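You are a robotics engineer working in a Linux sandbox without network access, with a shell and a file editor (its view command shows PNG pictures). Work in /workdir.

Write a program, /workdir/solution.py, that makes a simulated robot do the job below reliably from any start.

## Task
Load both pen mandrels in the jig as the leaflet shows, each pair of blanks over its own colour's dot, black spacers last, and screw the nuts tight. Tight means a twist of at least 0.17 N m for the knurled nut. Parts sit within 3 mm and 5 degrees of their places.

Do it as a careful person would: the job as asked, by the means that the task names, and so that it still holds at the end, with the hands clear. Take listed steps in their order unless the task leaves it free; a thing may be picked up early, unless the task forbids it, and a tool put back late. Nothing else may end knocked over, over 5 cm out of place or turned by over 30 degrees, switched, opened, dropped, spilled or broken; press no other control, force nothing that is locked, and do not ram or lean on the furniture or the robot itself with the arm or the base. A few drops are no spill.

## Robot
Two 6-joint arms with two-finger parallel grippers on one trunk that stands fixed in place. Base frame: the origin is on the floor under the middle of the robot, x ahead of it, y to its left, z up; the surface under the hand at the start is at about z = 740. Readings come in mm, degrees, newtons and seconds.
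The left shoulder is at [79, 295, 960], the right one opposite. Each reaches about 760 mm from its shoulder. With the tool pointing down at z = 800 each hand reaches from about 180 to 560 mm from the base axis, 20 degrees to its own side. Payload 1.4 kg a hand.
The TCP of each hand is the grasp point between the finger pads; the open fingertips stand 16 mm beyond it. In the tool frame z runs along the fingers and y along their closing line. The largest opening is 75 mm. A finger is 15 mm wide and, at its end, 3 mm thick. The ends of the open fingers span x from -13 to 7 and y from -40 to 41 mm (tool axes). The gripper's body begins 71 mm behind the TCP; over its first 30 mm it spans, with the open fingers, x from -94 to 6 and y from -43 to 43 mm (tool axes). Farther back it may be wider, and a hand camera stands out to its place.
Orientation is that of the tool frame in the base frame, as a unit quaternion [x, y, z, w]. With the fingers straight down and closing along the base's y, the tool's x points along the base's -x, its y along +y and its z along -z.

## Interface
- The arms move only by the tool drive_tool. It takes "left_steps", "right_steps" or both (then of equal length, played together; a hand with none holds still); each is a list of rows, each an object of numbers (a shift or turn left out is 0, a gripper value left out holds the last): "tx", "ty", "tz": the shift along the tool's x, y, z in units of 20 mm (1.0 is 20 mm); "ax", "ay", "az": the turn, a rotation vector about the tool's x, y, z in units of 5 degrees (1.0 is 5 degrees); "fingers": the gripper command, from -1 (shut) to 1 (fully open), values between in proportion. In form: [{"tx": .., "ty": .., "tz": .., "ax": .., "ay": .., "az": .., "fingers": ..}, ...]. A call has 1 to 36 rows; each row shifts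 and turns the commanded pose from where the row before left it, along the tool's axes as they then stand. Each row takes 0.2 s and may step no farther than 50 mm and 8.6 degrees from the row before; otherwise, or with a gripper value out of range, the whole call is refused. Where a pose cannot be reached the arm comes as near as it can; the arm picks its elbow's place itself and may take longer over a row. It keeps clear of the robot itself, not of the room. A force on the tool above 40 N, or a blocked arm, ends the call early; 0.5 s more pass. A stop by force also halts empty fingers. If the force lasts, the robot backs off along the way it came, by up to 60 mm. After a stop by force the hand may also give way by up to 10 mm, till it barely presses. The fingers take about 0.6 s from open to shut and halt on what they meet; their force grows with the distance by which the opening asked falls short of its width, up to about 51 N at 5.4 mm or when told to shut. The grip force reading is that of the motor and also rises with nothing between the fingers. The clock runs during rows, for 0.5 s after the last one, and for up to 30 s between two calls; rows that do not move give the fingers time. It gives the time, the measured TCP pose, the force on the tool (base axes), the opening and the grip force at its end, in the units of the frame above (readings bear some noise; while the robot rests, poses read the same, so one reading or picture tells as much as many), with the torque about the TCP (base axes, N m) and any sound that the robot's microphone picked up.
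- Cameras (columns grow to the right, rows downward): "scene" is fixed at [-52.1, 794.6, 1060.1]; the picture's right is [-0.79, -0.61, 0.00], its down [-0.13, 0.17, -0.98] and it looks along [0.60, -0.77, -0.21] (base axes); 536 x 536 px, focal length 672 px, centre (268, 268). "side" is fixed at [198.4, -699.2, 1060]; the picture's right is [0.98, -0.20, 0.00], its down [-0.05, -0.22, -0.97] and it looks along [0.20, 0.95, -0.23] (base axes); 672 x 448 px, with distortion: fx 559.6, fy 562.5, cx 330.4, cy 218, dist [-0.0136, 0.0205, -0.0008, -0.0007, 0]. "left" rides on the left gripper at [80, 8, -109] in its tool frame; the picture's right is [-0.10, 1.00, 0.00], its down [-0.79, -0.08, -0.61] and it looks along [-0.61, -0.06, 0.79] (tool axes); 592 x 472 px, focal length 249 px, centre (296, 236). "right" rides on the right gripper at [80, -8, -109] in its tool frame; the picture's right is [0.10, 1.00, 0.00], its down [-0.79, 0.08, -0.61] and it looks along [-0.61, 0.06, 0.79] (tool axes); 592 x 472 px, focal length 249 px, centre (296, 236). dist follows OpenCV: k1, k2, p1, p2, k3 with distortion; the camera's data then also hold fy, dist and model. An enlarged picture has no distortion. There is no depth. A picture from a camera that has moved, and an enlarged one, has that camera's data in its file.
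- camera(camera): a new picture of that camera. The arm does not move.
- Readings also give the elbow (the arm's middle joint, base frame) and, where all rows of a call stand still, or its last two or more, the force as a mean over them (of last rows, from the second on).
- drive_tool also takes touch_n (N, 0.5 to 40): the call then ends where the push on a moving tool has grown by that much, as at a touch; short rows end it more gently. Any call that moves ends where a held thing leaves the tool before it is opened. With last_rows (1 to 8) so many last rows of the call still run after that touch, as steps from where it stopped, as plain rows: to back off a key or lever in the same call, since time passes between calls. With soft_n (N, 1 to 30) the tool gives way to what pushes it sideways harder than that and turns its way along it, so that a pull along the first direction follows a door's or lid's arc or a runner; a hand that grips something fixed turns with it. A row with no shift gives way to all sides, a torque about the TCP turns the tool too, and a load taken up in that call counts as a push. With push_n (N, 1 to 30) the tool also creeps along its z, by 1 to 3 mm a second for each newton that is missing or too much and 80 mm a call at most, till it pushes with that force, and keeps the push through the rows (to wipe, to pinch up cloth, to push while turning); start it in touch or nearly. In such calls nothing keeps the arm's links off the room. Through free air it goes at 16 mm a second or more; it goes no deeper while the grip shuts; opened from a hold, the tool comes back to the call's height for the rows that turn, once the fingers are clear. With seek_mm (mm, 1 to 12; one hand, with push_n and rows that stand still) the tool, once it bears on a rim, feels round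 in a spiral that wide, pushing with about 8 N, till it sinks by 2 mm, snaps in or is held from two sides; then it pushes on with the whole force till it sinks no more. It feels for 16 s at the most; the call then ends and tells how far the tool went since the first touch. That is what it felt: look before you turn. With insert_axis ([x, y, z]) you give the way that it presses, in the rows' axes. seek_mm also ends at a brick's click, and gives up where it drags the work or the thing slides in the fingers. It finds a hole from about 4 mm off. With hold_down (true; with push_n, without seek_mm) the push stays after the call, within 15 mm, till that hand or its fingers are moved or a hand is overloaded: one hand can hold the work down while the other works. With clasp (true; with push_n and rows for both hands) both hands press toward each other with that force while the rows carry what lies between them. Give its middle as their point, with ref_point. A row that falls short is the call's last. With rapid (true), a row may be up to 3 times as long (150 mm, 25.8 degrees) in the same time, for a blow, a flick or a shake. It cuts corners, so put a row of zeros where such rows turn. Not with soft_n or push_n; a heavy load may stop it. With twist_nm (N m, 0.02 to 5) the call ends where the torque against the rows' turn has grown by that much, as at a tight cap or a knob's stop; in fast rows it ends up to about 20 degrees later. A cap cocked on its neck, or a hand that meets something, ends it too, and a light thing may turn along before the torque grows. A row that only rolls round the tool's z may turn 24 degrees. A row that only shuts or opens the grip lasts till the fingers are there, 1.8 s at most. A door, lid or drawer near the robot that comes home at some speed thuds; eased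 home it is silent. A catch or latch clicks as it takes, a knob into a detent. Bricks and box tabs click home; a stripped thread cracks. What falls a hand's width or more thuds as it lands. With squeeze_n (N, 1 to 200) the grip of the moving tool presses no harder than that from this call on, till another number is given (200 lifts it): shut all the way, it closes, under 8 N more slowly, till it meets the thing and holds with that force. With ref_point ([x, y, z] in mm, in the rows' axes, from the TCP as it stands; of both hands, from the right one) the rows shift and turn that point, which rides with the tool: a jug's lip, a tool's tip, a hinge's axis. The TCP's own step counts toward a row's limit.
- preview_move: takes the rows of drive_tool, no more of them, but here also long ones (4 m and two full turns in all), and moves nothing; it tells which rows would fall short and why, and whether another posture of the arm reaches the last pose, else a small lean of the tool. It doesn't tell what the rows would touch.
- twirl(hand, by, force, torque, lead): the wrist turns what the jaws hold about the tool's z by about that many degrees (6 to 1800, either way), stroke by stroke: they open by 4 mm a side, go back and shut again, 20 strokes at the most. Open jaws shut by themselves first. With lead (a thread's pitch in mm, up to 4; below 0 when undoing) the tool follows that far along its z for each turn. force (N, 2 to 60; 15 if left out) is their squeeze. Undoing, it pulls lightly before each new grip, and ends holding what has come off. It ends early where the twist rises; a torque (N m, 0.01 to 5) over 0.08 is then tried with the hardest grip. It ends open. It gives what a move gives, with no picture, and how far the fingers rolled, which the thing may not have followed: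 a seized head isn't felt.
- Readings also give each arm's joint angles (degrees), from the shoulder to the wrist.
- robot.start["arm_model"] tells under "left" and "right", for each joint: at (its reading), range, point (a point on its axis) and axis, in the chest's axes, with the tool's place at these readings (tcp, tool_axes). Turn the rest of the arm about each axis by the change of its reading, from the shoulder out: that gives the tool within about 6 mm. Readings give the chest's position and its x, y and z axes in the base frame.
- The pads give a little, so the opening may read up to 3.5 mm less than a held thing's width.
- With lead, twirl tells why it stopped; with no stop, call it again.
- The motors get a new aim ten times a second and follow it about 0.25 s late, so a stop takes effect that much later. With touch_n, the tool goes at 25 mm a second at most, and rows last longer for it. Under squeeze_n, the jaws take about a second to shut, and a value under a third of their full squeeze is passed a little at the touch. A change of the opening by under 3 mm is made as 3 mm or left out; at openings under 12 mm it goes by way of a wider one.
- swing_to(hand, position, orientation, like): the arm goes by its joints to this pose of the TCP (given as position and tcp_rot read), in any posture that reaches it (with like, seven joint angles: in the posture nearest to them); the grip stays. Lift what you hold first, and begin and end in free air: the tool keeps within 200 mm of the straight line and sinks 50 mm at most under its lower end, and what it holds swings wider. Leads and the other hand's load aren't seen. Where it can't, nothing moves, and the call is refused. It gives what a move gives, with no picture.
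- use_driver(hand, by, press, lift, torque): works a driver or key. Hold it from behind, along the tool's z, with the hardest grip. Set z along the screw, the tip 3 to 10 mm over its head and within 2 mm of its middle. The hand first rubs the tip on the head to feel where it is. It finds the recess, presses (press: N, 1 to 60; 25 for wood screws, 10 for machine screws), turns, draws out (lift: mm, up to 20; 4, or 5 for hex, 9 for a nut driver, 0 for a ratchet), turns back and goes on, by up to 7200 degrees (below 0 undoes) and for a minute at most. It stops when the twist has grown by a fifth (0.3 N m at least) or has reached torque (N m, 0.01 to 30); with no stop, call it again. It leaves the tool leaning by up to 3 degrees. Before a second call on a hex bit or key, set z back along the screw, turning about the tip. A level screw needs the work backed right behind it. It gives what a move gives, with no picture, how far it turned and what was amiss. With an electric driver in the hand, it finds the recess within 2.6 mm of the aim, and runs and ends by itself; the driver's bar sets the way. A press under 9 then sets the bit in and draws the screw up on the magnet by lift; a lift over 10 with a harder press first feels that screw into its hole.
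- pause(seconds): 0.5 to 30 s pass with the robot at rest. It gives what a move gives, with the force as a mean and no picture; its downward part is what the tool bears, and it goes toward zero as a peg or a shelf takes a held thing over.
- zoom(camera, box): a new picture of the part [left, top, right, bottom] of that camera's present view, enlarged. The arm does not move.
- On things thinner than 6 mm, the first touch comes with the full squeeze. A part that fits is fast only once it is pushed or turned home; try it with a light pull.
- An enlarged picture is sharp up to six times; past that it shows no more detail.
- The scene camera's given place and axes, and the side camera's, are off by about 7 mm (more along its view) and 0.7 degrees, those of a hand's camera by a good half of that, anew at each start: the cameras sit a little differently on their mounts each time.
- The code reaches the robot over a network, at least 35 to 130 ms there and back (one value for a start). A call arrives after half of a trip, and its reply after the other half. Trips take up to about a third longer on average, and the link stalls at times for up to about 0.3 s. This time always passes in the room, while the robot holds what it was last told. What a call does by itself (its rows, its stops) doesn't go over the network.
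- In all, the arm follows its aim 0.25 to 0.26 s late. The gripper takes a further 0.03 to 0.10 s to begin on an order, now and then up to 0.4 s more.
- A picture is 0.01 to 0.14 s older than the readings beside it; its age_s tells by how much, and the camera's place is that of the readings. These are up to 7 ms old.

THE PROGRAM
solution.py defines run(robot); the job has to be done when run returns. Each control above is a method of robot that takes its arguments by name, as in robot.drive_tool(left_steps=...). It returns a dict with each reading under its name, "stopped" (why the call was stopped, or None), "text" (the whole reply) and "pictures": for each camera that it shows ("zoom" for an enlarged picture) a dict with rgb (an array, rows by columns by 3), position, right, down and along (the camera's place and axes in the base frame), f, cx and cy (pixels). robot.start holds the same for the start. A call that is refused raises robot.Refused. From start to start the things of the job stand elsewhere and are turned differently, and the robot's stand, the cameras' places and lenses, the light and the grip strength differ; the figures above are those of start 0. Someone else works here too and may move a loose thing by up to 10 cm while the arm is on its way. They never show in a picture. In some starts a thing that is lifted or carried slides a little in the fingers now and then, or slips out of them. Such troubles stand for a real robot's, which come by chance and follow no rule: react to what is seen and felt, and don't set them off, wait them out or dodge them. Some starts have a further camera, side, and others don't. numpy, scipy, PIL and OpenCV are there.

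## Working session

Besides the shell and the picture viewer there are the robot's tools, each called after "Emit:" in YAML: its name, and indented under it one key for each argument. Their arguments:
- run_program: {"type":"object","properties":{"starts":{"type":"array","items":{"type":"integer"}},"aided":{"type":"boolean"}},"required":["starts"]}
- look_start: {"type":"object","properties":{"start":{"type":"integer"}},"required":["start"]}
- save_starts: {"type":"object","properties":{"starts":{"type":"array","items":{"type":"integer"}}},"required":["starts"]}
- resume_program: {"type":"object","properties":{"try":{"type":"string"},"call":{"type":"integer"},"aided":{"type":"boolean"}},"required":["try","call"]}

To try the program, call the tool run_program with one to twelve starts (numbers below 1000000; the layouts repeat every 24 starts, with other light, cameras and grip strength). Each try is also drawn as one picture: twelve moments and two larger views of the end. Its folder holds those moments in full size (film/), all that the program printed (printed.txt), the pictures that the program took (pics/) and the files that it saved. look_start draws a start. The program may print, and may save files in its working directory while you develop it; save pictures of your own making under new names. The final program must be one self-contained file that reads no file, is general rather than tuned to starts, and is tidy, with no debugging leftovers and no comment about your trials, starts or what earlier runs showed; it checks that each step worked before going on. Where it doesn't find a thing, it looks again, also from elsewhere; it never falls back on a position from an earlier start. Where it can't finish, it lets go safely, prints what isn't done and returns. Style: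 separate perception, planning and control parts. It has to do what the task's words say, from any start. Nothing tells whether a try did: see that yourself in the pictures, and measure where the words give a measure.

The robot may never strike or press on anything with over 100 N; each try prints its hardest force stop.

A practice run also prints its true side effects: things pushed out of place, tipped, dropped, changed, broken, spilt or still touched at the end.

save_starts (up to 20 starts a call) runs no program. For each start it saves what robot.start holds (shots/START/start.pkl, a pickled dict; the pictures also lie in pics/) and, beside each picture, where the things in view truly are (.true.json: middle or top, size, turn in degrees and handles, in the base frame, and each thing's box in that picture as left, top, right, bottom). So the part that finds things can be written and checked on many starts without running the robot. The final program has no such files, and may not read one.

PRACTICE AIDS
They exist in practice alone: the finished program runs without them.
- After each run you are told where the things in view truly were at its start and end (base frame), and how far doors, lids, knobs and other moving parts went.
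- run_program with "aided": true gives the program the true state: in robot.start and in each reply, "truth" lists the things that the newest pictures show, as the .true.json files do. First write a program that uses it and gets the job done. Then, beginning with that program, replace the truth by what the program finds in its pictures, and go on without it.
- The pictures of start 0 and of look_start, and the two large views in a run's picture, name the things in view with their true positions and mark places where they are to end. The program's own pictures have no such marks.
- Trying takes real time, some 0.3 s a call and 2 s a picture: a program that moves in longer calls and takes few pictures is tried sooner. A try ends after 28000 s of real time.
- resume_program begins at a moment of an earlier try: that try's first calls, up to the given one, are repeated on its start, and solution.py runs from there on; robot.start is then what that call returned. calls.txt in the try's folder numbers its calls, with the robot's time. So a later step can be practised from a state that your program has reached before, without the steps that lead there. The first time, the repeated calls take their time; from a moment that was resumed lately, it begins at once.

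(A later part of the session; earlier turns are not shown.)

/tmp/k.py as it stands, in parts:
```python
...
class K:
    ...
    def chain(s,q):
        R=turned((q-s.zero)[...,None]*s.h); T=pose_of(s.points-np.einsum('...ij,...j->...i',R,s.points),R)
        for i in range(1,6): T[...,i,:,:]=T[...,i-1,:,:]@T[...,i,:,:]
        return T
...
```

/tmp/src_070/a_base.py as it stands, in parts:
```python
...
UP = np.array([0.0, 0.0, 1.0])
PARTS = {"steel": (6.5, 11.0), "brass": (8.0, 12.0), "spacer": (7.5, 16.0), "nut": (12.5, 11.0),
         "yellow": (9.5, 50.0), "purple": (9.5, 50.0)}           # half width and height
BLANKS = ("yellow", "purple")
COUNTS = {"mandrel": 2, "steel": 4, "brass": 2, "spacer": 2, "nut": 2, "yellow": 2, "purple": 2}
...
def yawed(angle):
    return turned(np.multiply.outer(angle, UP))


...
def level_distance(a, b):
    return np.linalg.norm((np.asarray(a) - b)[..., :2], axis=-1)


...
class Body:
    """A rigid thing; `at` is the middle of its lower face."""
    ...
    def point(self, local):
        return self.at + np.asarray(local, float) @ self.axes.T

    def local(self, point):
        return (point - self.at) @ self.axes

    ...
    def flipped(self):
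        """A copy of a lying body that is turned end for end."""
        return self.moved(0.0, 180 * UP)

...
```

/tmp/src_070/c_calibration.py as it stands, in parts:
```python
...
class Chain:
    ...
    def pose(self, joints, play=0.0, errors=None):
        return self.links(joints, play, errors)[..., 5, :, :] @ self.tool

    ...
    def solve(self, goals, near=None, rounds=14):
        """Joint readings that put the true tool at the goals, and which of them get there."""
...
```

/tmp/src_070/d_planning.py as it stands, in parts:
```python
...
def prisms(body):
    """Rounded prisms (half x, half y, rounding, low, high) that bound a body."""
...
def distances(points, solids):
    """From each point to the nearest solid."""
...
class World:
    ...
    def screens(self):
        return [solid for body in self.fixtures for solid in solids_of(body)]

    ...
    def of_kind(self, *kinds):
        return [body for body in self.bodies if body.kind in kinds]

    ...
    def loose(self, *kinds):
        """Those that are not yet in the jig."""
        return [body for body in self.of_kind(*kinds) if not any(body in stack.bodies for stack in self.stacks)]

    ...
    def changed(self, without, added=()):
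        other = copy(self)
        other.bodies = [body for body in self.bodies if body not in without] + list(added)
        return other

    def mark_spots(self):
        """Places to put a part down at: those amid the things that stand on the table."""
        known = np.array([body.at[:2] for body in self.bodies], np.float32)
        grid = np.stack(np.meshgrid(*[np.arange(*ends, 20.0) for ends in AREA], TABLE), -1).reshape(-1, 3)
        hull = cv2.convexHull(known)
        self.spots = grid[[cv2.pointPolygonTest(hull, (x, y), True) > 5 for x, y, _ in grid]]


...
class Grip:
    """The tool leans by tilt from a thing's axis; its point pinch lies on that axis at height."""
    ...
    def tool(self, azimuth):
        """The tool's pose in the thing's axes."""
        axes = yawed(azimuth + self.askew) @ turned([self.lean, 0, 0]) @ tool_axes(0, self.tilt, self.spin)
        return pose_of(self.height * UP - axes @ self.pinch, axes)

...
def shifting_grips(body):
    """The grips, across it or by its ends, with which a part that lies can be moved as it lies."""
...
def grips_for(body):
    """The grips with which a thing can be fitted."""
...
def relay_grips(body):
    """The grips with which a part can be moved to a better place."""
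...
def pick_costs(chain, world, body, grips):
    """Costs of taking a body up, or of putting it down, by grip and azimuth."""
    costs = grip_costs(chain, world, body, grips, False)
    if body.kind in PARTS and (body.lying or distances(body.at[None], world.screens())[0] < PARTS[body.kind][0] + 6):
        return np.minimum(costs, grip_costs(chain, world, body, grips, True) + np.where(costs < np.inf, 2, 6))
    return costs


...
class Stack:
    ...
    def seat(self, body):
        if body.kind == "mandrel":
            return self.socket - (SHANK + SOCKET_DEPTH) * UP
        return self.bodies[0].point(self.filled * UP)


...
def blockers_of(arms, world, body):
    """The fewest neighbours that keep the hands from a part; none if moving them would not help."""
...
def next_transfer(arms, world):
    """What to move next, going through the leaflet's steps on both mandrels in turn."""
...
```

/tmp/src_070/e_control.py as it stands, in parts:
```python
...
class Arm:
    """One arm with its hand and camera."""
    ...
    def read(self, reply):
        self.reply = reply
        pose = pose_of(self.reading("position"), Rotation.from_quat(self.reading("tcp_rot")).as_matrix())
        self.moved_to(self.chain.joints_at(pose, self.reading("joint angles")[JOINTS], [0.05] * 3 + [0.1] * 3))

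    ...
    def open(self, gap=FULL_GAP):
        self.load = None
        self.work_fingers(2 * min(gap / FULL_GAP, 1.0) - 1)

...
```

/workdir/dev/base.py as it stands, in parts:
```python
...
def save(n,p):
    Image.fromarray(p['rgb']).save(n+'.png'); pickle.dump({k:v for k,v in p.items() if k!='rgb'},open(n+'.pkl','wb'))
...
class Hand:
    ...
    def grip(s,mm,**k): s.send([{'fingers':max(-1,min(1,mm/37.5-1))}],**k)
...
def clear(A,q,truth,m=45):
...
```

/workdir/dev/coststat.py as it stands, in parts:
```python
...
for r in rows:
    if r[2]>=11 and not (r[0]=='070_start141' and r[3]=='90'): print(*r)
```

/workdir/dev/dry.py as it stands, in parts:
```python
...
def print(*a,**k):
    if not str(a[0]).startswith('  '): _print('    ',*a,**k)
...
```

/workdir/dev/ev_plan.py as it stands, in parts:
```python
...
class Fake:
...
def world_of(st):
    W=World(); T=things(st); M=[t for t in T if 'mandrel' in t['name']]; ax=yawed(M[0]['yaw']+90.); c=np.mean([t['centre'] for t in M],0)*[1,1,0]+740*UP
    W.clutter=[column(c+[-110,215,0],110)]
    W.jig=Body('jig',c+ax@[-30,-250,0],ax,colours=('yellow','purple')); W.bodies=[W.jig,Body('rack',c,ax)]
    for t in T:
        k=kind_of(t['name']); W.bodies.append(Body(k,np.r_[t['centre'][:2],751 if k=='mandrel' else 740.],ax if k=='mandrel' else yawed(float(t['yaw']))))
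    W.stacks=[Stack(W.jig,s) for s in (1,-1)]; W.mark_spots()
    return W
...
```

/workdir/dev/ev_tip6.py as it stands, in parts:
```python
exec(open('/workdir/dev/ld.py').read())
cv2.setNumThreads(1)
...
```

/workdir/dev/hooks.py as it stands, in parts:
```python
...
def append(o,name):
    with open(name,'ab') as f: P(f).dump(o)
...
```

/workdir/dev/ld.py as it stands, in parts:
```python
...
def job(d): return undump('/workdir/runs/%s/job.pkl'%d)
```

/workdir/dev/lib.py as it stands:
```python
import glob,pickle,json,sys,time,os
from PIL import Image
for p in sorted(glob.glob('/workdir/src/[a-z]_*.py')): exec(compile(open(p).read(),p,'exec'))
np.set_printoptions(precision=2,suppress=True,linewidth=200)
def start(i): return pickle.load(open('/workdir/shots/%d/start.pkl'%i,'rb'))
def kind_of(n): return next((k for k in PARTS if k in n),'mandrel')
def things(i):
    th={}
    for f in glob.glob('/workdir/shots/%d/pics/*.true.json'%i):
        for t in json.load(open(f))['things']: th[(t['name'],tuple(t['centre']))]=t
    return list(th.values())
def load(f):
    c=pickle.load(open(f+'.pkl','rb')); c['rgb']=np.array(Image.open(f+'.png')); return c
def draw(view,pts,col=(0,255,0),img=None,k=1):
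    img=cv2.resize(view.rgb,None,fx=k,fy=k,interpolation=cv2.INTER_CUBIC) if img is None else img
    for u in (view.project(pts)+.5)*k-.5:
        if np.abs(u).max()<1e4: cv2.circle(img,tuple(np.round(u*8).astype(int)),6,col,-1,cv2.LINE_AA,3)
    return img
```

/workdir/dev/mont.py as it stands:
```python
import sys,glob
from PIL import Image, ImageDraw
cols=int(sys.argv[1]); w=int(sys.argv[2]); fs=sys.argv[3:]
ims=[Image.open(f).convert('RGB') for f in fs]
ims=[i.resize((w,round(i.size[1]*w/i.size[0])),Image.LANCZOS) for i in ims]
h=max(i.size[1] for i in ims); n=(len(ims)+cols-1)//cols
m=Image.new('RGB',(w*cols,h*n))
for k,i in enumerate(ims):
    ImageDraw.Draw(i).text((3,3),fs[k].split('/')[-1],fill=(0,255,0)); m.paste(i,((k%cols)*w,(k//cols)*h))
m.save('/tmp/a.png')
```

```bash
cd /workdir; cat > /tmp/t.py <<'EOF'
exec(open('/workdir/dev/ld.py').read())
J=job('070_start141'); W=J.world; W.mishaps.clear()
pu=J.doubted[-1]; W.bodies.append(pu); print(pu.kind,pu.at,pu.middle,pu.axes[:,2])
for b in W.loose('yellow','purple'):
  for w,name in ((W,'all'),(W.changed([o for o in W.loose(*PARTS) if o is not b]),'alone')):
    for bb in (b,b.flipped()):
      for a in J.arms:
        for gs in (shifting_grips(bb),):
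            c=pick_costs(a.chain,w,bb,gs); k=np.argsort(c.min(1))[:3]
            for i in k:
              if c[i].min()<np.inf:
                q,r=a.chain.solve(bb.pose@gs[i].tool(90)); print(b.kind,name,a.side,c[i].min().round(1),gs[i].tilt,gs[i].askew,gs[i].spin,gs[i].pinch,q.round(0))
EOF
python3 /tmp/t.py; grep -n "def solve" -A32 src/c_calibration.py; grep -n "def guess" -A22 src/c_calibration.py
```

```text
purple [588.61  49.27 749.5 ] [563.78  52.24 749.5 ] [-0.99  0.12  0.  ]
yellow alone right 13.4 90 -25 -90 (1.5, 0, 10) [ 25.  79.  35.  59.  66. 104.]
yellow alone right 14.6 90 -42 90 (1.5, 0, 10) [ 28.  76.  37.  51.  50. -69.]
yellow alone right 18.0 90 -42 90 (-1.5, 0, 14) [ 27.  75.  38.  51.  50. -70.]
yellow alone right 30.1 90 25 90 (1.5, 0, 10) [ 25.  79.  35.  59.  66. 104.]
yellow alone right 36.2 90 42 -90 (1.5, 0, 10) [ 28.  76.  37.  51.  50. -69.]
yellow alone right 40.1 90 42 -90 (-1.5, 0, 14) [ 27.  75.  38.  51.  50. -70.]
purple all left 14.0 90 25 90 (1.5, 0, 10) [ 14.  83.  28.  69.  66. 102.]
purple all left 14.7 90 42 -90 (1.5, 0, 10) [ 17.  79.  31.  63.  49. -72.]
purple all left 17.5 90 42 -90 (-1.5, 0, 14) [ 17.  78.  32.  64.  49. -72.]
purple all left 31.7 90 -25 -90 (1.5, 0, 10) [ 14.  83.  28.  69.  66. 102.]
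purple all left 36.8 90 -42 90 (1.5, 0, 10) [ 17.  79.  31.  63.  49. -72.]
purple all left 40.6 90 -42 90 (-1.5, 0, 14) [ 17.  78.  32.  64.  49. -72.]
purple alone left 13.2 90 25 90 (1.5, 0, 10) [ 14.  83.  28.  69.  66. 102.]
purple alone left 13.3 90 42 -90 (1.5, 0, 10) [ 17.  79.  31.  63.  49. -72.]
purple alone left 17.2 90 42 -90 (-1.5, 0, 14) [ 17.  78.  32.  64.  49. -72.]
purple alone right 13.5 90 -42 90 (1.5, 0, 10) [ 30.  77.  35.  39.  57. -48.]
purple alone right 17.3 90 -42 90 (-1.5, 0, 14) [ 29.  76.  38.  38.  57. -49.]
purple alone left 31.7 90 -25 -90 (1.5, 0, 10) [ 14.  83.  28.  69.  66. 102.]
purple alone left 36.8 90 -42 90 (1.5, 0, 10) [ 17.  79.  31.  63.  49. -72.]
purple alone left 40.6 90 -42 90 (-1.5, 0, 14) [ 17.  78.  32.  64.  49. -72.]
purple alone right 37.0 90 42 -90 (1.5, 0, 10) [ 30.  77.  35.  39.  57. -48.]
purple alone right 40.7 90 42 -90 (-1.5, 0, 14) [ 29.  76.  38.  38.  57. -49.]
91:    def solve(self, goals, near=None, rounds=14):
92-        """Joint readings that put the true tool at the goals, and which of them get there."""
93-        joints = np.zeros(goals.shape[:-2] + (6,)) + (self.guess(goals) if near is None else near)
94-        limits = np.minimum(self.limits[:, 0], joints), np.maximum(self.limits[:, 1], joints)
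95-        for _ in range(rounds):
96-            links = self.links(joints)
97-            miss = difference(goals, links[..., 5, :, :] @ self.tool) * TURN_WEIGHT
98-            if np.abs(miss).max() < 0.01:
99-                break
100-            slope = self.jacobian(links) * TURN_WEIGHT[:, None]
101-            across = np.swapaxes(slope, -1, -2)
102-            step = np.linalg.solve(across @ slope + 0.01 * np.eye(6), across @ miss[..., None])[..., 0]
103-            step /= np.maximum(1, np.abs(step).max(-1, keepdims=True) / 25)
104-            joints = np.clip(joints + step, *limits)
105-        return joints, np.abs(miss).max(-1) < 0.2
106-
107-    def guess(self, goals):
108-        wrists = carried(goals, np.array([[-43.0, 0, -165]]))[..., 0, :]
109-        swing = wrap(bearing(wrists - self.points[0]) - bearing(self.points[3] - self.points[0]))
110-        joints = np.zeros(swing.shape + (6,)) + [0, 25, 95, 20, 90, 0]
111-        joints[..., 0] = self.zero[0] + swing * self.hinges[0, 2]
112-        return joints
113-
114-    def joints_at(self, pose, joints, trust):
115-        """Joint readings, made finer by a read pose whose six figures are good to trust."""
116-        slope = self.jacobian(self.read_links(joints)) / np.c_[trust]
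117-        miss = difference(pose, self.read_pose(joints)) / trust
118-        return joints + np.linalg.solve(slope.T @ slope + np.eye(6) / 0.1 ** 2, slope.T @ miss)
119-
120-
121-@dataclass(eq=False)
122-class Shot:
123-    """A wide view from a hand, with the parts found in it as (kind, pixel, score, yaw)."""
107:    def guess(self, goals):
108-        wrists = carried(goals, np.array([[-43.0, 0, -165]]))[..., 0, :]
109-        swing = wrap(bearing(wrists - self.points[0]) - bearing(self.points[3] - self.points[0]))
110-        joints = np.zeros(swing.shape + (6,)) + [0, 25, 95, 20, 90, 0]
111-        joints[..., 0] = self.zero[0] + swing * self.hinges[0, 2]
112-        return joints
113-
114-    def joints_at(self, pose, joints, trust):
115-        """Joint readings, made finer by a read pose whose six figures are good to trust."""
116-        slope = self.jacobian(self.read_links(joints)) / np.c_[trust]
117-        miss = difference(pose, self.read_pose(joints)) / trust
118-        return joints + np.linalg.solve(slope.T @ slope + np.eye(6) / 0.1 ** 2, slope.T @ miss)
119-
120-
121-@dataclass(eq=False)
122-class Shot:
123-    """A wide view from a hand, with the parts found in it as (kind, pixel, score, yaw)."""
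124-    chain: Chain
125-    joints: np.ndarray
126-    play: np.ndarray
127-    view: View
128-    sightings: list
129-
```

```bash
cd /workdir; python3 dev/mont.py 2 760 runs/070_start141/see_408.jpg runs/070_start141/setback6.png runs/070_start141/see_288.jpg runs/070_start141/setback4.png; dev/rd 070_start141 595 603 | cut -c1-200
```

```text
596 1076.5 swing r n0  p[ 489.9  -82.3 1037.3] F[-3. -1. -2.] T[-0.04  0.06 -0.02] gap 30.7 g 0  
597 1082.7 drive r n28  p[ 204.2 -550.1 1057. ] F[ 2. -1.  1.] T[ 0.02 -0.05  0.02] gap 30.7 g 0  
598 1083.9 drive l n2  p[ 197.9  539.9 1056. ] F[1. 2. 1.] T[-0.06  0.02 -0.04] gap 62.2 g 0  
599 1084.6 swing l n0  p[ 198.   539.9 1056.1] F[1. 1. 1.] T[-0.04 -0.02 -0.01] gap 62.2 g 0  
600 1092.4 drive l n36  p[567.7 266.5 881.7] F[-5. -1. -1.] T[0.09 0.04 0.04] gap 62.2 g 0  
601 1096.0 drive l n15  p[560.2  65.8 783.2] F[1. 0. 1.] T[0.06 0.03 0.02] gap 62.2 g 0  
```

View /tmp/a.png

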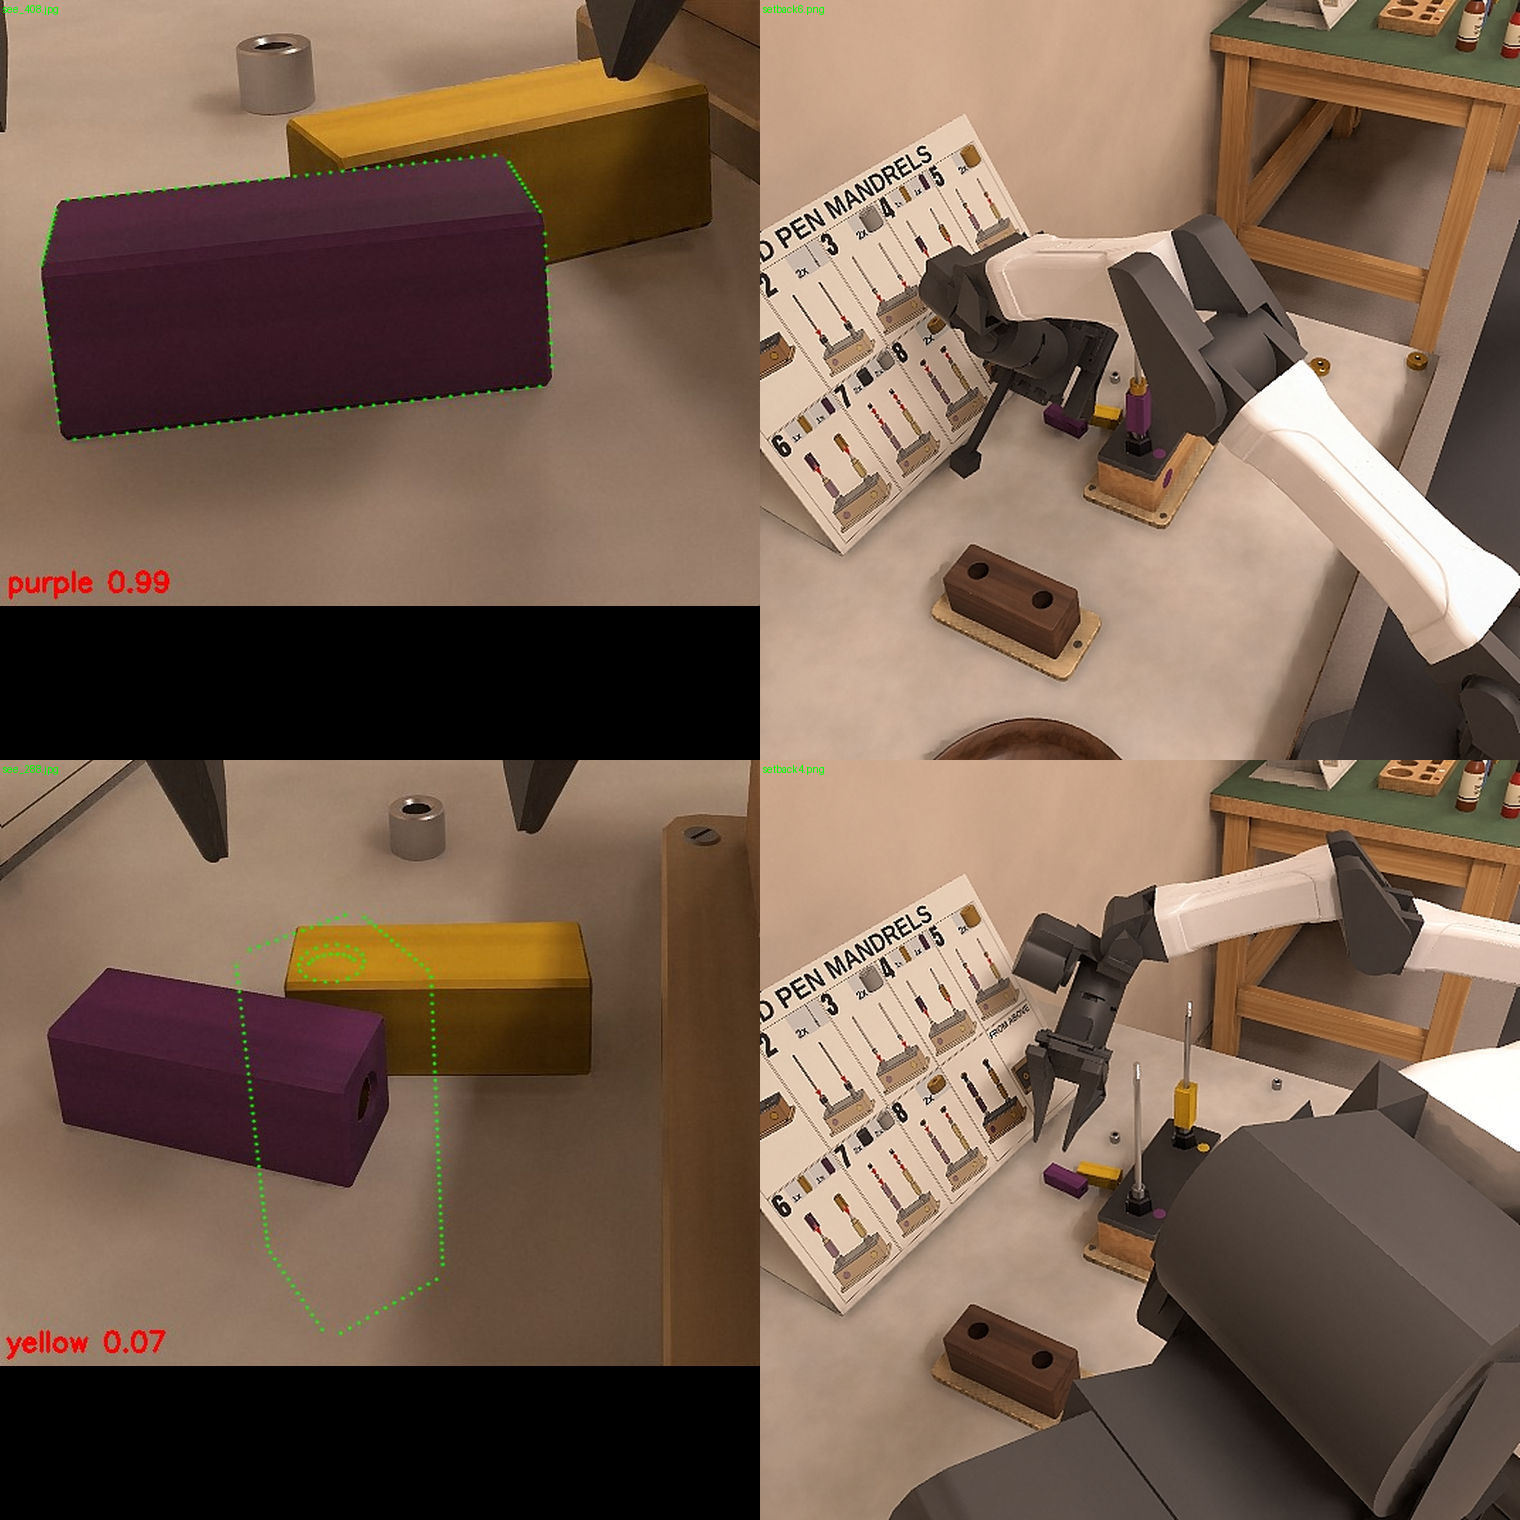

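```bash
cd /workdir; cat dev/ev_plan.py; cat dev/sub.py; ls dev
```

```text
exec(open('/workdir/dev/lib.py').read())
class Fake:
    def __init__(s,st): s.start=st
def world_of(st):
    W=World(); T=things(st); M=[t for t in T if 'mandrel' in t['name']]; ax=yawed(M[0]['yaw']+90.); c=np.mean([t['centre'] for t in M],0)*[1,1,0]+740*UP
    W.clutter=[column(c+[-110,215,0],110)]
    W.jig=Body('jig',c+ax@[-30,-250,0],ax,colours=('yellow','purple')); W.bodies=[W.jig,Body('rack',c,ax)]
    for t in T:
        k=kind_of(t['name']); W.bodies.append(Body(k,np.r_[t['centre'][:2],751 if k=='mandrel' else 740.],ax if k=='mandrel' else yawed(float(t['yaw']))))
    W.stacks=[Stack(W.jig,s) for s in (1,-1)]; W.mark_spots()
    return W
if __name__=='__main__':
  for st in map(int,sys.argv[1:]) if sys.argv[1:] else range(24):
    W=world_of(st); R=Fake(start(st)); arms=[Arm(R,h,W) for h in ('left','right')]; out=[]; t=time.time()
    for n in range(30):
        if all(s.needs is None for s in W.stacks): break
        T=next_transfer(arms,W)
        if not T: out.append('STUCK '+str([s.needs for s in W.stacks])+str([b.at[:2].round() for s in W.stacks for b in W.loose(s.needs)])); break
        b=T.body; o='%s%s%d%s%s:%.0f'%(b.kind[:2],T.arm.side[0].upper(),T.grip.tilt,'l%d'%T.grip.lean*bool(T.grip.lean),'a%d'%T.grip.askew*bool(T.grip.askew),T.cost)
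        if isinstance(T.goal,Body): out.append('[%s>%d,%d]'%(o,*T.goal.at[:2])); W.bodies.remove(b); W.bodies.append(T.goal)
        else: out.append(o+('*' if b.kind in BLANKS and T.leaving%90 else '')); b.at=T.goal.seat(b); b.axes=W.jig.axes; T.goal.bodies.append(b)
    print(st,' '.join(out),'%.0fs'%(time.time()-t))
import glob
def sub(key,a,b,n=1):
    path=glob.glob('/workdir/src/%s_*.py'%key)[0] if len(key)==1 else key
    s=open(path).read(); assert a in s,(path,a); open(path,'w').write(s.replace(a,b,n))
def between(key,a,b,new):
    path=glob.glob('/workdir/src/%s_*.py'%key)[0] if len(key)==1 else key
    s=open(path).read(); i=s.index(a); j=s.index(b,i) if b else len(s); open(path,'w').write(s[:i]+new+s[j:])
base.py
build.py
coststat.py
det.sh
dry.py
dryall.sh
ds.py
ev_blank.py
ev_cases.py
ev_collar.py
ev_corner.py
ev_det.py
ev_eng.py
ev_floor.py
ev_fric.py
ev_hand.py
ev_held.py
ev_held2.py
ev_lean.py
ev_lie.py
ev_loc.py
ev_map.py
ev_moved.py
ev_part.py
ev_patch.py
ev_perch.py
ev_plan.py
ev_play.py
ev_pp.py
ev_push.py
ev_re.py
ev_rods.py
ev_route.py
ev_see.py
ev_shape.py
ev_stray.py
ev_survey.py
ev_tap.py
ev_tip.py
ev_tip0.py
ev_tip1.py
ev_tip2.py
ev_tip3.py
ev_tip4.py
ev_tip5.py
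ev_tip6.py
ev_why.py
hooks.py
kin.py
last.sh
ld.py
lib.py
mont.py
per.py
pnp.pkl
rd
routes.pkl
sh_survey.py
sub.py
x_b1.py
x_b2.py
x_cont.py
x_creep.py
x_drop.py
x_full.py
x_hand.py
x_inject.py
x_k1.py
x_l1.py
x_m1.py
x_m2.py
x_n1.py
x_nut.py
x_play.py
x_pulse.py
x_settle.py
x_short.py
x_sq.py
x_survey.py
x_sync.py
```

```bash
cd /workdir; cp -r src /tmp/src_070b; cat > /tmp/t.py <<'EOF'
exec(open('/workdir/dev/ev_plan.py').read().split("if __name__")[0])
img=np.full((900,1300,3),255,np.uint8)
col={'steel':(128,128,128),'brass':(200,150,0),'spacer':(0,0,0),'nut':(255,0,0),'yellow':(220,220,0),'purple':(160,0,160),'mandrel':(0,0,255)}
for st in range(24):
    W=world_of(st); ps=W.loose(*PARTS); X=np.array([b.at for b in ps])
    D=level_distance(X[:,None],X)+np.eye(len(X))*999
    print(st,W.jig.at[:2].round(),round(W.jig.yaw),'min pair %.0f'%D.min(),'min fixture %.0f'%distances(X+4*UP,W.screens()).min())
    for b in ps:
        u=W.jig.local(b.at)
        cv2.circle(img,(int(650-u[1]*1.4),int(450-u[0]*1.4)),5,col[b.kind],-1)
cv2.rectangle(img,(int(650-85*1.4),int(450-33*1.4)),(int(650+85*1.4),int(450+33*1.4)),(0,200,0),2)
Image.fromarray(img).save('/tmp/a.png')
EOF
python3 /tmp/t.py
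```

```text
0 [490. 100.] 0 min pair 40 min fixture 39
1 [490.   0.] 0 min pair 41 min fixture 38
2 [440.   0.] 0 min pair 48 min fixture 36
3 [490. -50.] 0 min pair 49 min fixture 23
4 [ 453. -382.] -45 min pair 34 min fixture 28
5 [490. -50.] 0 min pair 52 min fixture 36
6 [490. -50.] 0 min pair 49 min fixture 19
7 [440. -50.] 0 min pair 45 min fixture 41
8 [490.  50.] 0 min pair 48 min fixture 22
9 [490. -50.] 0 min pair 45 min fixture 24
10 [540.  50.] 0 min pair 36 min fixture 44
11 [440.   0.] 0 min pair 60 min fixture 30
12 [440.  50.] 0 min pair 33 min fixture 32
13 [440.  50.] 0 min pair 51 min fixture 20
14 [540.  50.] 0 min pair 35 min fixture 32
15 [440.   0.] 0 min pair 43 min fixture 46
16 [540. 100.] 0 min pair 54 min fixture 9
17 [440.  50.] 0 min pair 46 min fixture 31
18 [440.   0.] 0 min pair 39 min fixture 33
19 [540.   0.] 0 min pair 55 min fixture 46
20 [490. -50.] 0 min pair 44 min fixture 32
21 [440.  50.] 0 min pair 41 min fixture 25
22 [440.  50.] 0 min pair 50 min fixture 14
23 [540.  50.] 0 min pair 46 min fixture 28
```

View /tmp/a.png

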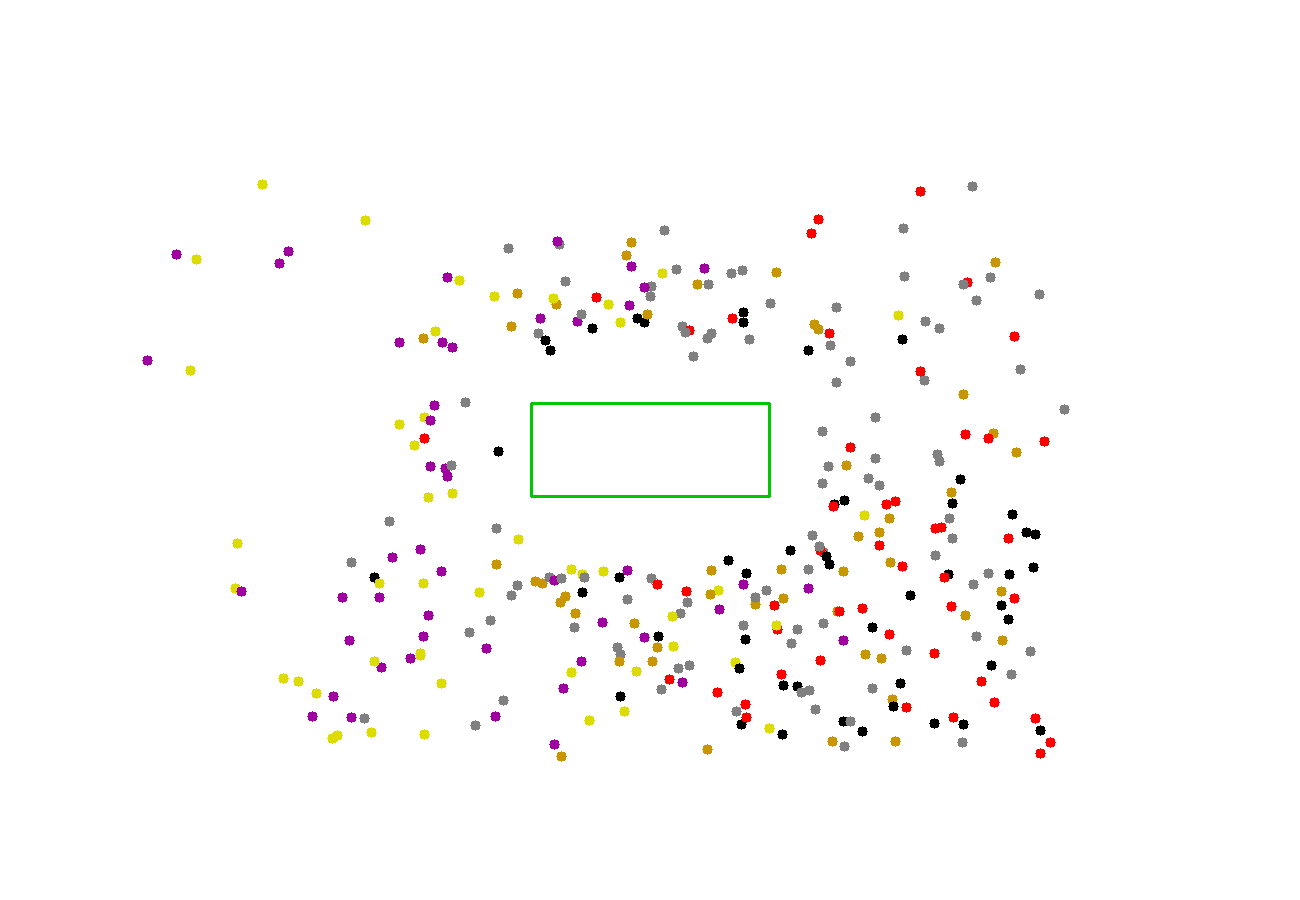

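```bash
cd /workdir; cat > dev/ev_synth.py <<'EOF'
"""planner on synthetic layouts drawn from the pool of the real ones"""
exec(open('/workdir/dev/ev_plan.py').read().split("if __name__")[0])
ALL=[world_of(s) for s in range(24)]
def synth(n):
    r=np.random.default_rng(n); j=int(r.integers(24)); W=world_of(j)
    near=[w for w in ALL if level_distance(w.jig.at,W.jig.at)<55]
    W.bodies=[b for b in W.bodies if b.kind not in PARTS]
    for kind in PARTS:
        pool=[b.at for w in near for b in w.loose(*PARTS) if (b.kind in BLANKS)==(kind in BLANKS) or r.random()<.15]
        while len(W.of_kind(kind))<COUNTS[kind]:
            p=pool[r.integers(len(pool))]+np.r_[r.normal(0,12 if len(near)>1 else 40,2),0]
            if 220<p[0]<735 and min(level_distance(p,[79,s*295,0]) for s in (1,-1))<660 and distances(p[None]+4*UP,W.screens())[0]>22 and all(level_distance(p,b.at)>35 for b in W.loose(*PARTS)):
                W.bodies.append(Body(kind,p,yawed(r.uniform(0,90))))
    W.mark_spots(); return W,j
def plan(W,arms):
    out=[]; costs=[]
    for n in range(34):
        if all(s.needs is None for s in W.stacks): break
        T=next_transfer(arms,W)
        if not T: out.append('STUCK '+str([s.needs for s in W.stacks])+str([b.at[:2].round() for s in W.stacks for b in W.loose(s.needs)])); break
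        b=T.body; o='%s%s%d%s%s:%.0f'%(b.kind[:2],T.arm.side[0].upper(),T.grip.tilt,'l%d'%T.grip.lean*bool(T.grip.lean),'a%d'%T.grip.askew*bool(T.grip.askew),T.cost); costs.append(T.cost)
        if isinstance(T.goal,Body): out.append('[%s %d,%d]'%(o,*b.at[:2])); W.bodies.remove(b); W.bodies.append(T.goal)
        else:
            out.append(o if T.cost>10 else '.'); b.at=T.goal.seat(b); b.axes=W.jig.axes; T.goal.bodies.append(b)
    return out,costs
if __name__=='__main__':
  for n in range(int(sys.argv[1]),int(sys.argv[2])):
    W,j=synth(n) if n>=24 else (world_of(n),n); R=Fake(start(j)); arms=[Arm(R,h,W) for h in ('left','right')]; t=time.time()
    out,c=plan(W,arms)
    print(n,'n%d max %.0f'%(len(c),max(c,default=0)),''.join(o if o=='.' else ' '+o for o in out),'%.0fs'%(time.time()-t),flush=True)
EOF
(timeout 550 python3 dev/ev_synth.py 24 64 > /tmp/s1.txt 2>&1 & timeout 550 python3 dev/ev_synth.py 64 104 > /tmp/s2.txt 2>&1; wait); cat /tmp/s1.txt /tmp/s2.txt > /tmp/s_old.txt; wc -l /tmp/s_old.txt; awk '$4>13 || /STUCK/' /tmp/s_old.txt | cut -c1-260
```

```text
80 /tmp/s_old.txt
39 n18 max 15  [yeL57a45:15 692,70]......... yeL57:10... [spL32l-10:10 627,114]... 10s
44 n19 max 24  [stR45l20:24 629,46] [brL45:13 653,75]............... [nuR25:4 565,-240]. 11s
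60 n6 max 7  [stR32:4 617,-402]..... STUCK ['purple', 'brass'][array([447., -60.]), array([ 474., -100.]), array([ 376., -315.]), array([ 485., -154.])] 7s
61 n17 max 14  [brL45l10:14 679,61]........ puL52:10 yeR57:11...... 8s
62 n20 max 18  [nuL39l-10:18 627,76]..... [yeL57:8 716,334]... [yeL4:5 361,326]... [stR45:5 637,-115]..... 10s
69 n9 max 11 ........ puL48:11 STUCK ['steel', 'yellow'][array([ 362., -154.]), array([ 584., -245.]), array([484., 382.])] 4s
87 n7 max 9 ....... STUCK ['brass', 'yellow'][array([628.,  48.]), array([704., 322.])] 12s
100 n17 max 14 ........ puR57:14 [yeL45a45:11 592,17]....... 7s
102 n19 max 27  [brR45l20:27 626,27] [spL39l-10:17 625,63]......... [puL39:5 637,159]....... 14s
```

```bash
cd /workdir; cat > /tmp/t.py <<'EOF'
exec(open('/workdir/dev/ev_synth.py').read().split("if __name__=='__main__':\n  for n")[0])
img=np.full((800,2100,3),255,np.uint8)
col={'steel':(128,128,128),'brass':(200,150,0),'spacer':(0,0,0),'nut':(255,0,0),'yellow':(220,220,0),'purple':(160,0,160),'mandrel':(0,0,255),'jig':(0,200,0),'rack':(100,50,0)}
for k,n in enumerate((60,69,87)):
    W,j=synth(n); R=Fake(start(j)); arms=[Arm(R,h,W) for h in ('left','right')]
    print(n,j,plan(W,arms)[0][-1],[(b.kind,b.at.round(),round(b.yaw)) for b in W.fixtures],W.clutter[0][0][:3,3])
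    c=W.jig.at[1]+100
    px=lambda p:(int(350+700*k-(p[1]-c)*.9),int(790-p[0]*.95))
    for b in W.bodies:
        x,y,r=prisms(b)[0][:3]
        if r: cv2.circle(img,px(b.at),int(r),col[b.kind],-1)
        else: cv2.fillPoly(img,[np.array([px(p) for p in b.point([[x,y,0],[-x,y,0],[-x,-y,0],[x,-y,0]])])],col[b.kind])
    cv2.circle(img,px(W.clutter[0][0][:3,3]),100,(255,0,0),1)
    for a in arms: cv2.circle(img,px(a.chain.points[0]),10,(0,0,0),2)
    lv=min(len(s.bodies) for s in W.stacks)
    for s in W.stacks:
      if len(s.bodies)==lv:
        for b in W.loose(s.needs):
            alone=W.changed([o for o in W.loose(*PARTS) if o is not b])
            print('  ',b.kind,b.at.round(),round(b.yaw),[round(min(pick_costs(a.chain,w,b,g).min() for g in (grips_for(b),relay_grips(b))),1) for w in (W,alone) for a in arms],[(o.kind,o.at.round()) for o in blockers_of(arms,W,b)])
Image.fromarray(img).save('/tmp/a.png')
EOF
python3 /tmp/t.py
```

```text
60 4 STUCK ['purple', 'brass'][array([447., -60.]), array([ 474., -100.]), array([ 376., -315.]), array([ 485., -154.])] [('jig', array([ 453., -382.,  740.]), -45), ('rack', array([ 650., -226.,  740.]), -45)] [540.5 -11.  777.5]
   purple [447. -60. 740.] 71 [np.float64(inf), np.float64(inf), np.float64(inf), np.float64(inf)] []
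   purple [ 474. -100.  740.] 88 [np.float64(inf), np.float64(inf), np.float64(inf), np.float64(inf)] []
69 1 STUCK ['steel', 'yellow'][array([ 362., -154.]), array([ 584., -245.]), array([484., 382.])] [('jig', array([490.,   0., 740.]), 0), ('rack', array([520., 250., 740.]), 0)] [410.  465.  777.5]
   yellow [484. 382. 740.] 43 [np.float64(inf), np.float64(inf), np.float64(inf), np.float64(inf)] []
87 14 STUCK ['brass', 'yellow'][array([628.,  48.]), array([704., 322.])] [('jig', array([540.,  50., 740.]), 0), ('rack', array([570., 300., 740.]), 0)] [460.  515.  777.5]
   brass [628.  48. 740.] 28 [np.float64(inf), np.float64(inf), np.float64(inf), np.float64(inf)] []
```

View /tmp/a.png

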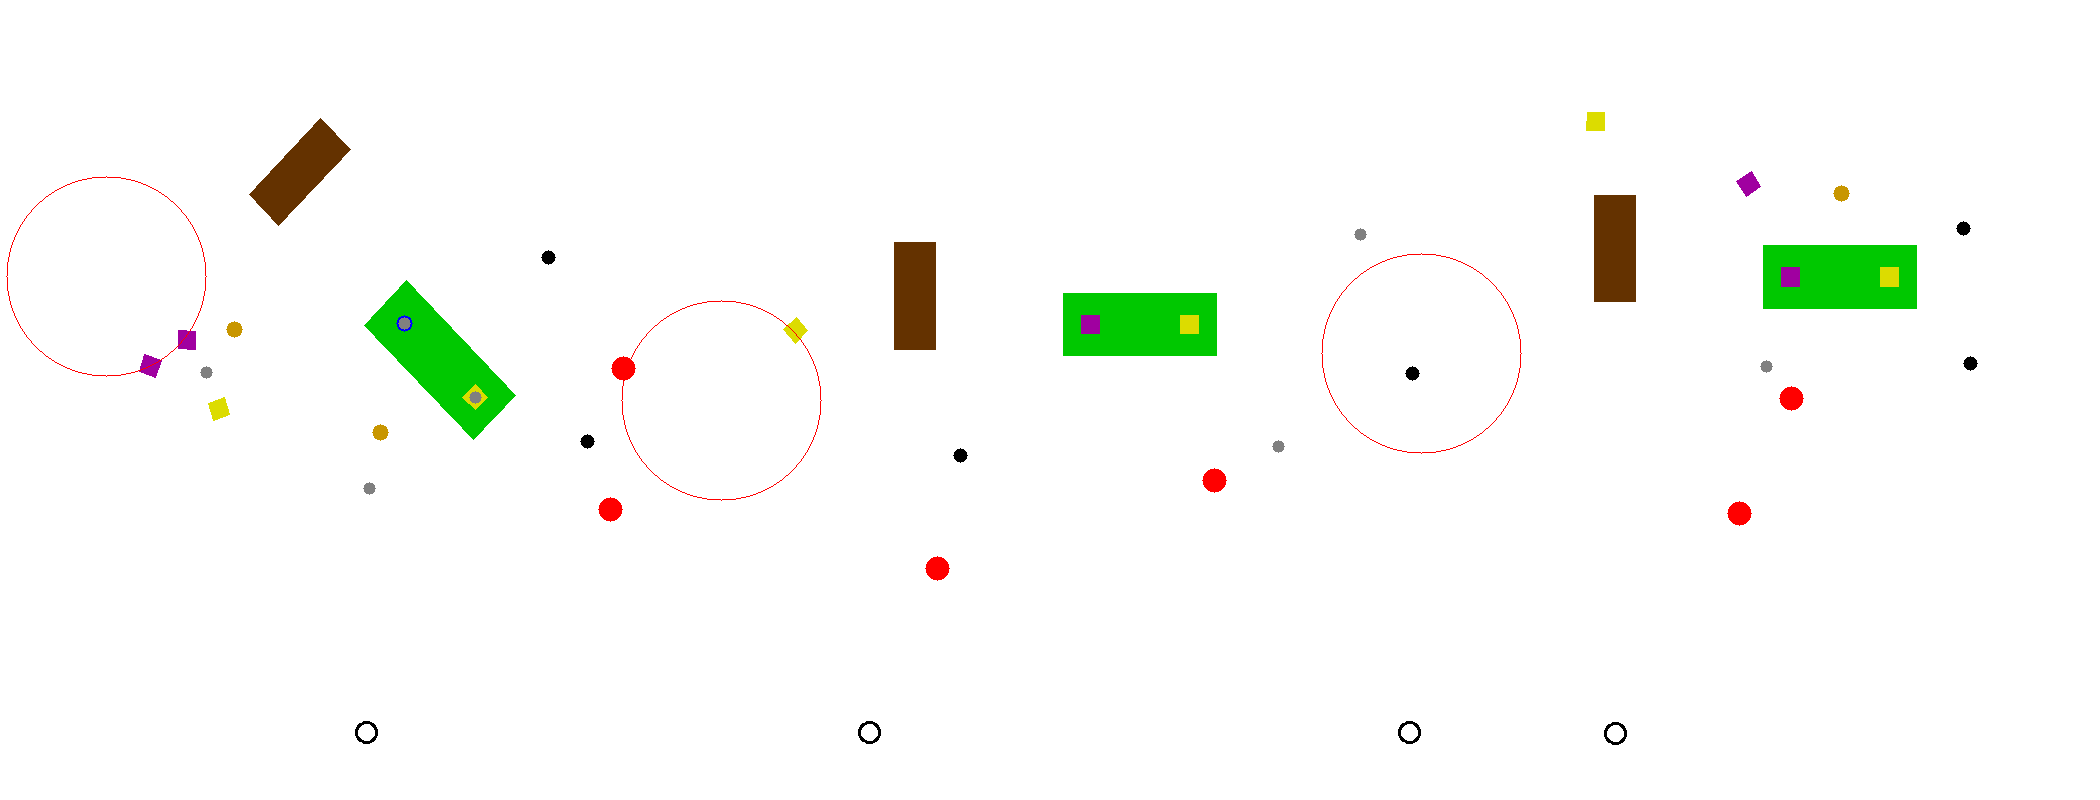

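```bash
cd /workdir; cat > dev/ev_reach.py <<'EOF'
exec(open('/workdir/dev/ev_plan.py').read().split("if __name__")[0])
st=int(sys.argv[1]); kind=sys.argv[2]; loaded=int(sys.argv[3])
W=world_of(st); R=Fake(start(st)); arms=[Arm(R,h,W) for h in ('left','right')]
W.bodies=[b for b in W.bodies if b.kind not in PARTS]
if loaded:
    for s,m in zip(W.stacks,W.of_kind('mandrel')): m.at=s.seat(m)
exec(open('/tmp/extra.py').read())
ys=np.arange(-150,151,25)+W.jig.at[1]; print('    ',*['%3d'%y for y in ys])
for x in W.jig.at[0]+np.arange(200,59,-14):
    row=[]
    for y in ys:
        b=Body(kind,np.array([x,y,740.]),yawed(20.)); W.bodies.append(b)
        row.append(min(pick_costs(a.chain,W,b,g).min() for a in arms for g in (relay_grips(b),))); W.bodies.pop()
    print('%4d'%x,*['%3.0f'%c if c<np.inf else '  .' for c in row])
EOF
echo "" > /tmp/extra.py; (python3 dev/ev_reach.py 14 brass 0 > /tmp/r1.txt & python3 dev/ev_reach.py 21 brass 1 > /tmp/r2.txt; wait); paste /tmp/r1.txt /tmp/r2.txt
cat > /tmp/extra.py <<'EOF'
_rg=relay_grips
def relay_grips(body):
    return _rg(body)+[Grip(tilt, min(body.height - 3.3, 8) + tilt / 90 + abs(lean) / 9, (1.5, 0, 12), abs(lean) / 5, lean) for tilt in (4,15,25,32,39) for lean in (30,-30)]
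EOF
(python3 dev/ev_reach.py 14 brass 0 > /tmp/r1.txt & python3 dev/ev_reach.py 21 brass 1 > /tmp/r2.txt; wait); paste /tmp/r1.txt /tmp/r2.txt
```

```text
     -100 -75 -50 -25   0  25  50  75 100 125 150 175 200	     -100 -75 -50 -25   0  25  50  75 100 125 150 175 200
 740   .   .   .   .   .   .   .   .   .   .  21  17  16	 640   3   3   4   4   6   9   5   4   3   3   3   3   3
 726  18   .   .   .   .   .   .   .  19  16  14  12  11	 626   3   3   3   4   4   6   4   3   3   3   3   2   2
 712  13  16   .   .   .   .   .  16  13  11  10   8   7	 612   3   3   3   3   4   4   3   3   3   2   2   2   2
 698  10  12  15  18   .  20  15  12  10   8   6   5   5	 598   2   3   3   3   3   4   3   3   3   2   2   2   2
 684   6   8  10  13  17  14  11   9   7   5   4   4   4	 584   2   2   3   3   3   3   3   3   2   2   2   2   2
 670   4   5   7  10  13  12  10   7   4   4   4   3   3	 570   2   2   2   2   3   3   3   3   2   2   2   2   2
 656   4   4   5   7  11  12  11   5   5   4   3   3   3	 556   2   2   2   2   3   3   3   2   2   2   2   2   2
 642   3   4   4   9  11  16  12   8   6   5   4   3   3	 542   2   2   2   2   3   3   3   3   2   2   2   2   2
 628   3   3   4   8  14   .   .  13   8   5   3   3   2	 528   2   2   2   2   3   3   3   3   2   2   2   2   2
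 614   3   3   4  13   .   .   .   .  20   9   5   2   2	 514   2   2   2   3   4   5   4   3   3   3   2   2   2
 600   2   3   9  22  33  32  29  27  27  17   7   2   2	 500   2   2   3   9  12  14  10   9   8   7   2   2   2
     -100 -75 -50 -25   0  25  50  75 100 125 150 175 200	     -100 -75 -50 -25   0  25  50  75 100 125 150 175 200
 740   .   .   .   .   .   .   .   .   .   .  20  17  16	 640   3   3   4   4   6   9   5   4   3   3   3   3   3
 726  18   .   .   .   .   .   .   .  19  16  14  12  11	 626   3   3   3   4   4   6   4   3   3   3   3   2   2
 712  13  16  20   .   .   .  20  16  13  11  10   8   7	 612   3   3   3   3   4   4   3   3   3   2   2   2   2
 698  10  12  15  18   .  19  15  12  10   8   6   5   5	 598   2   3   3   3   3   4   3   3   3   2   2   2   2
 684   6   8  10  13  17  14  11   9   7   5   4   4   4	 584   2   2   3   3   3   3   3   3   2   2   2   2   2
 670   4   5   7  10  13  12  10   7   4   4   4   3   3	 570   2   2   2   2   3   3   3   3   2   2   2   2   2
 656   4   4   5   7  11  12  11   5   5   4   3   3   3	 556   2   2   2   2   3   3   3   2   2   2   2   2   2
 642   3   4   4   9  11  16  12   8   6   5   4   3   3	 542   2   2   2   2   3   3   3   3   2   2   2   2   2
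 628   3   3   4   8  14   .   .  13   8   5   3   3   2	 528   2   2   2   2   3   3   3   3   2   2   2   2   2
 614   3   3   4  11   .   .   .   .  16   9   5   2   2	 514   2   2   2   3   4   5   4   3   3   3   2   2   2
 600   2   3   9  21  30  32  29  27  27  17   7   2   2	 500   2   2   3   9  12  12  10   9   8   7   2   2   2
```

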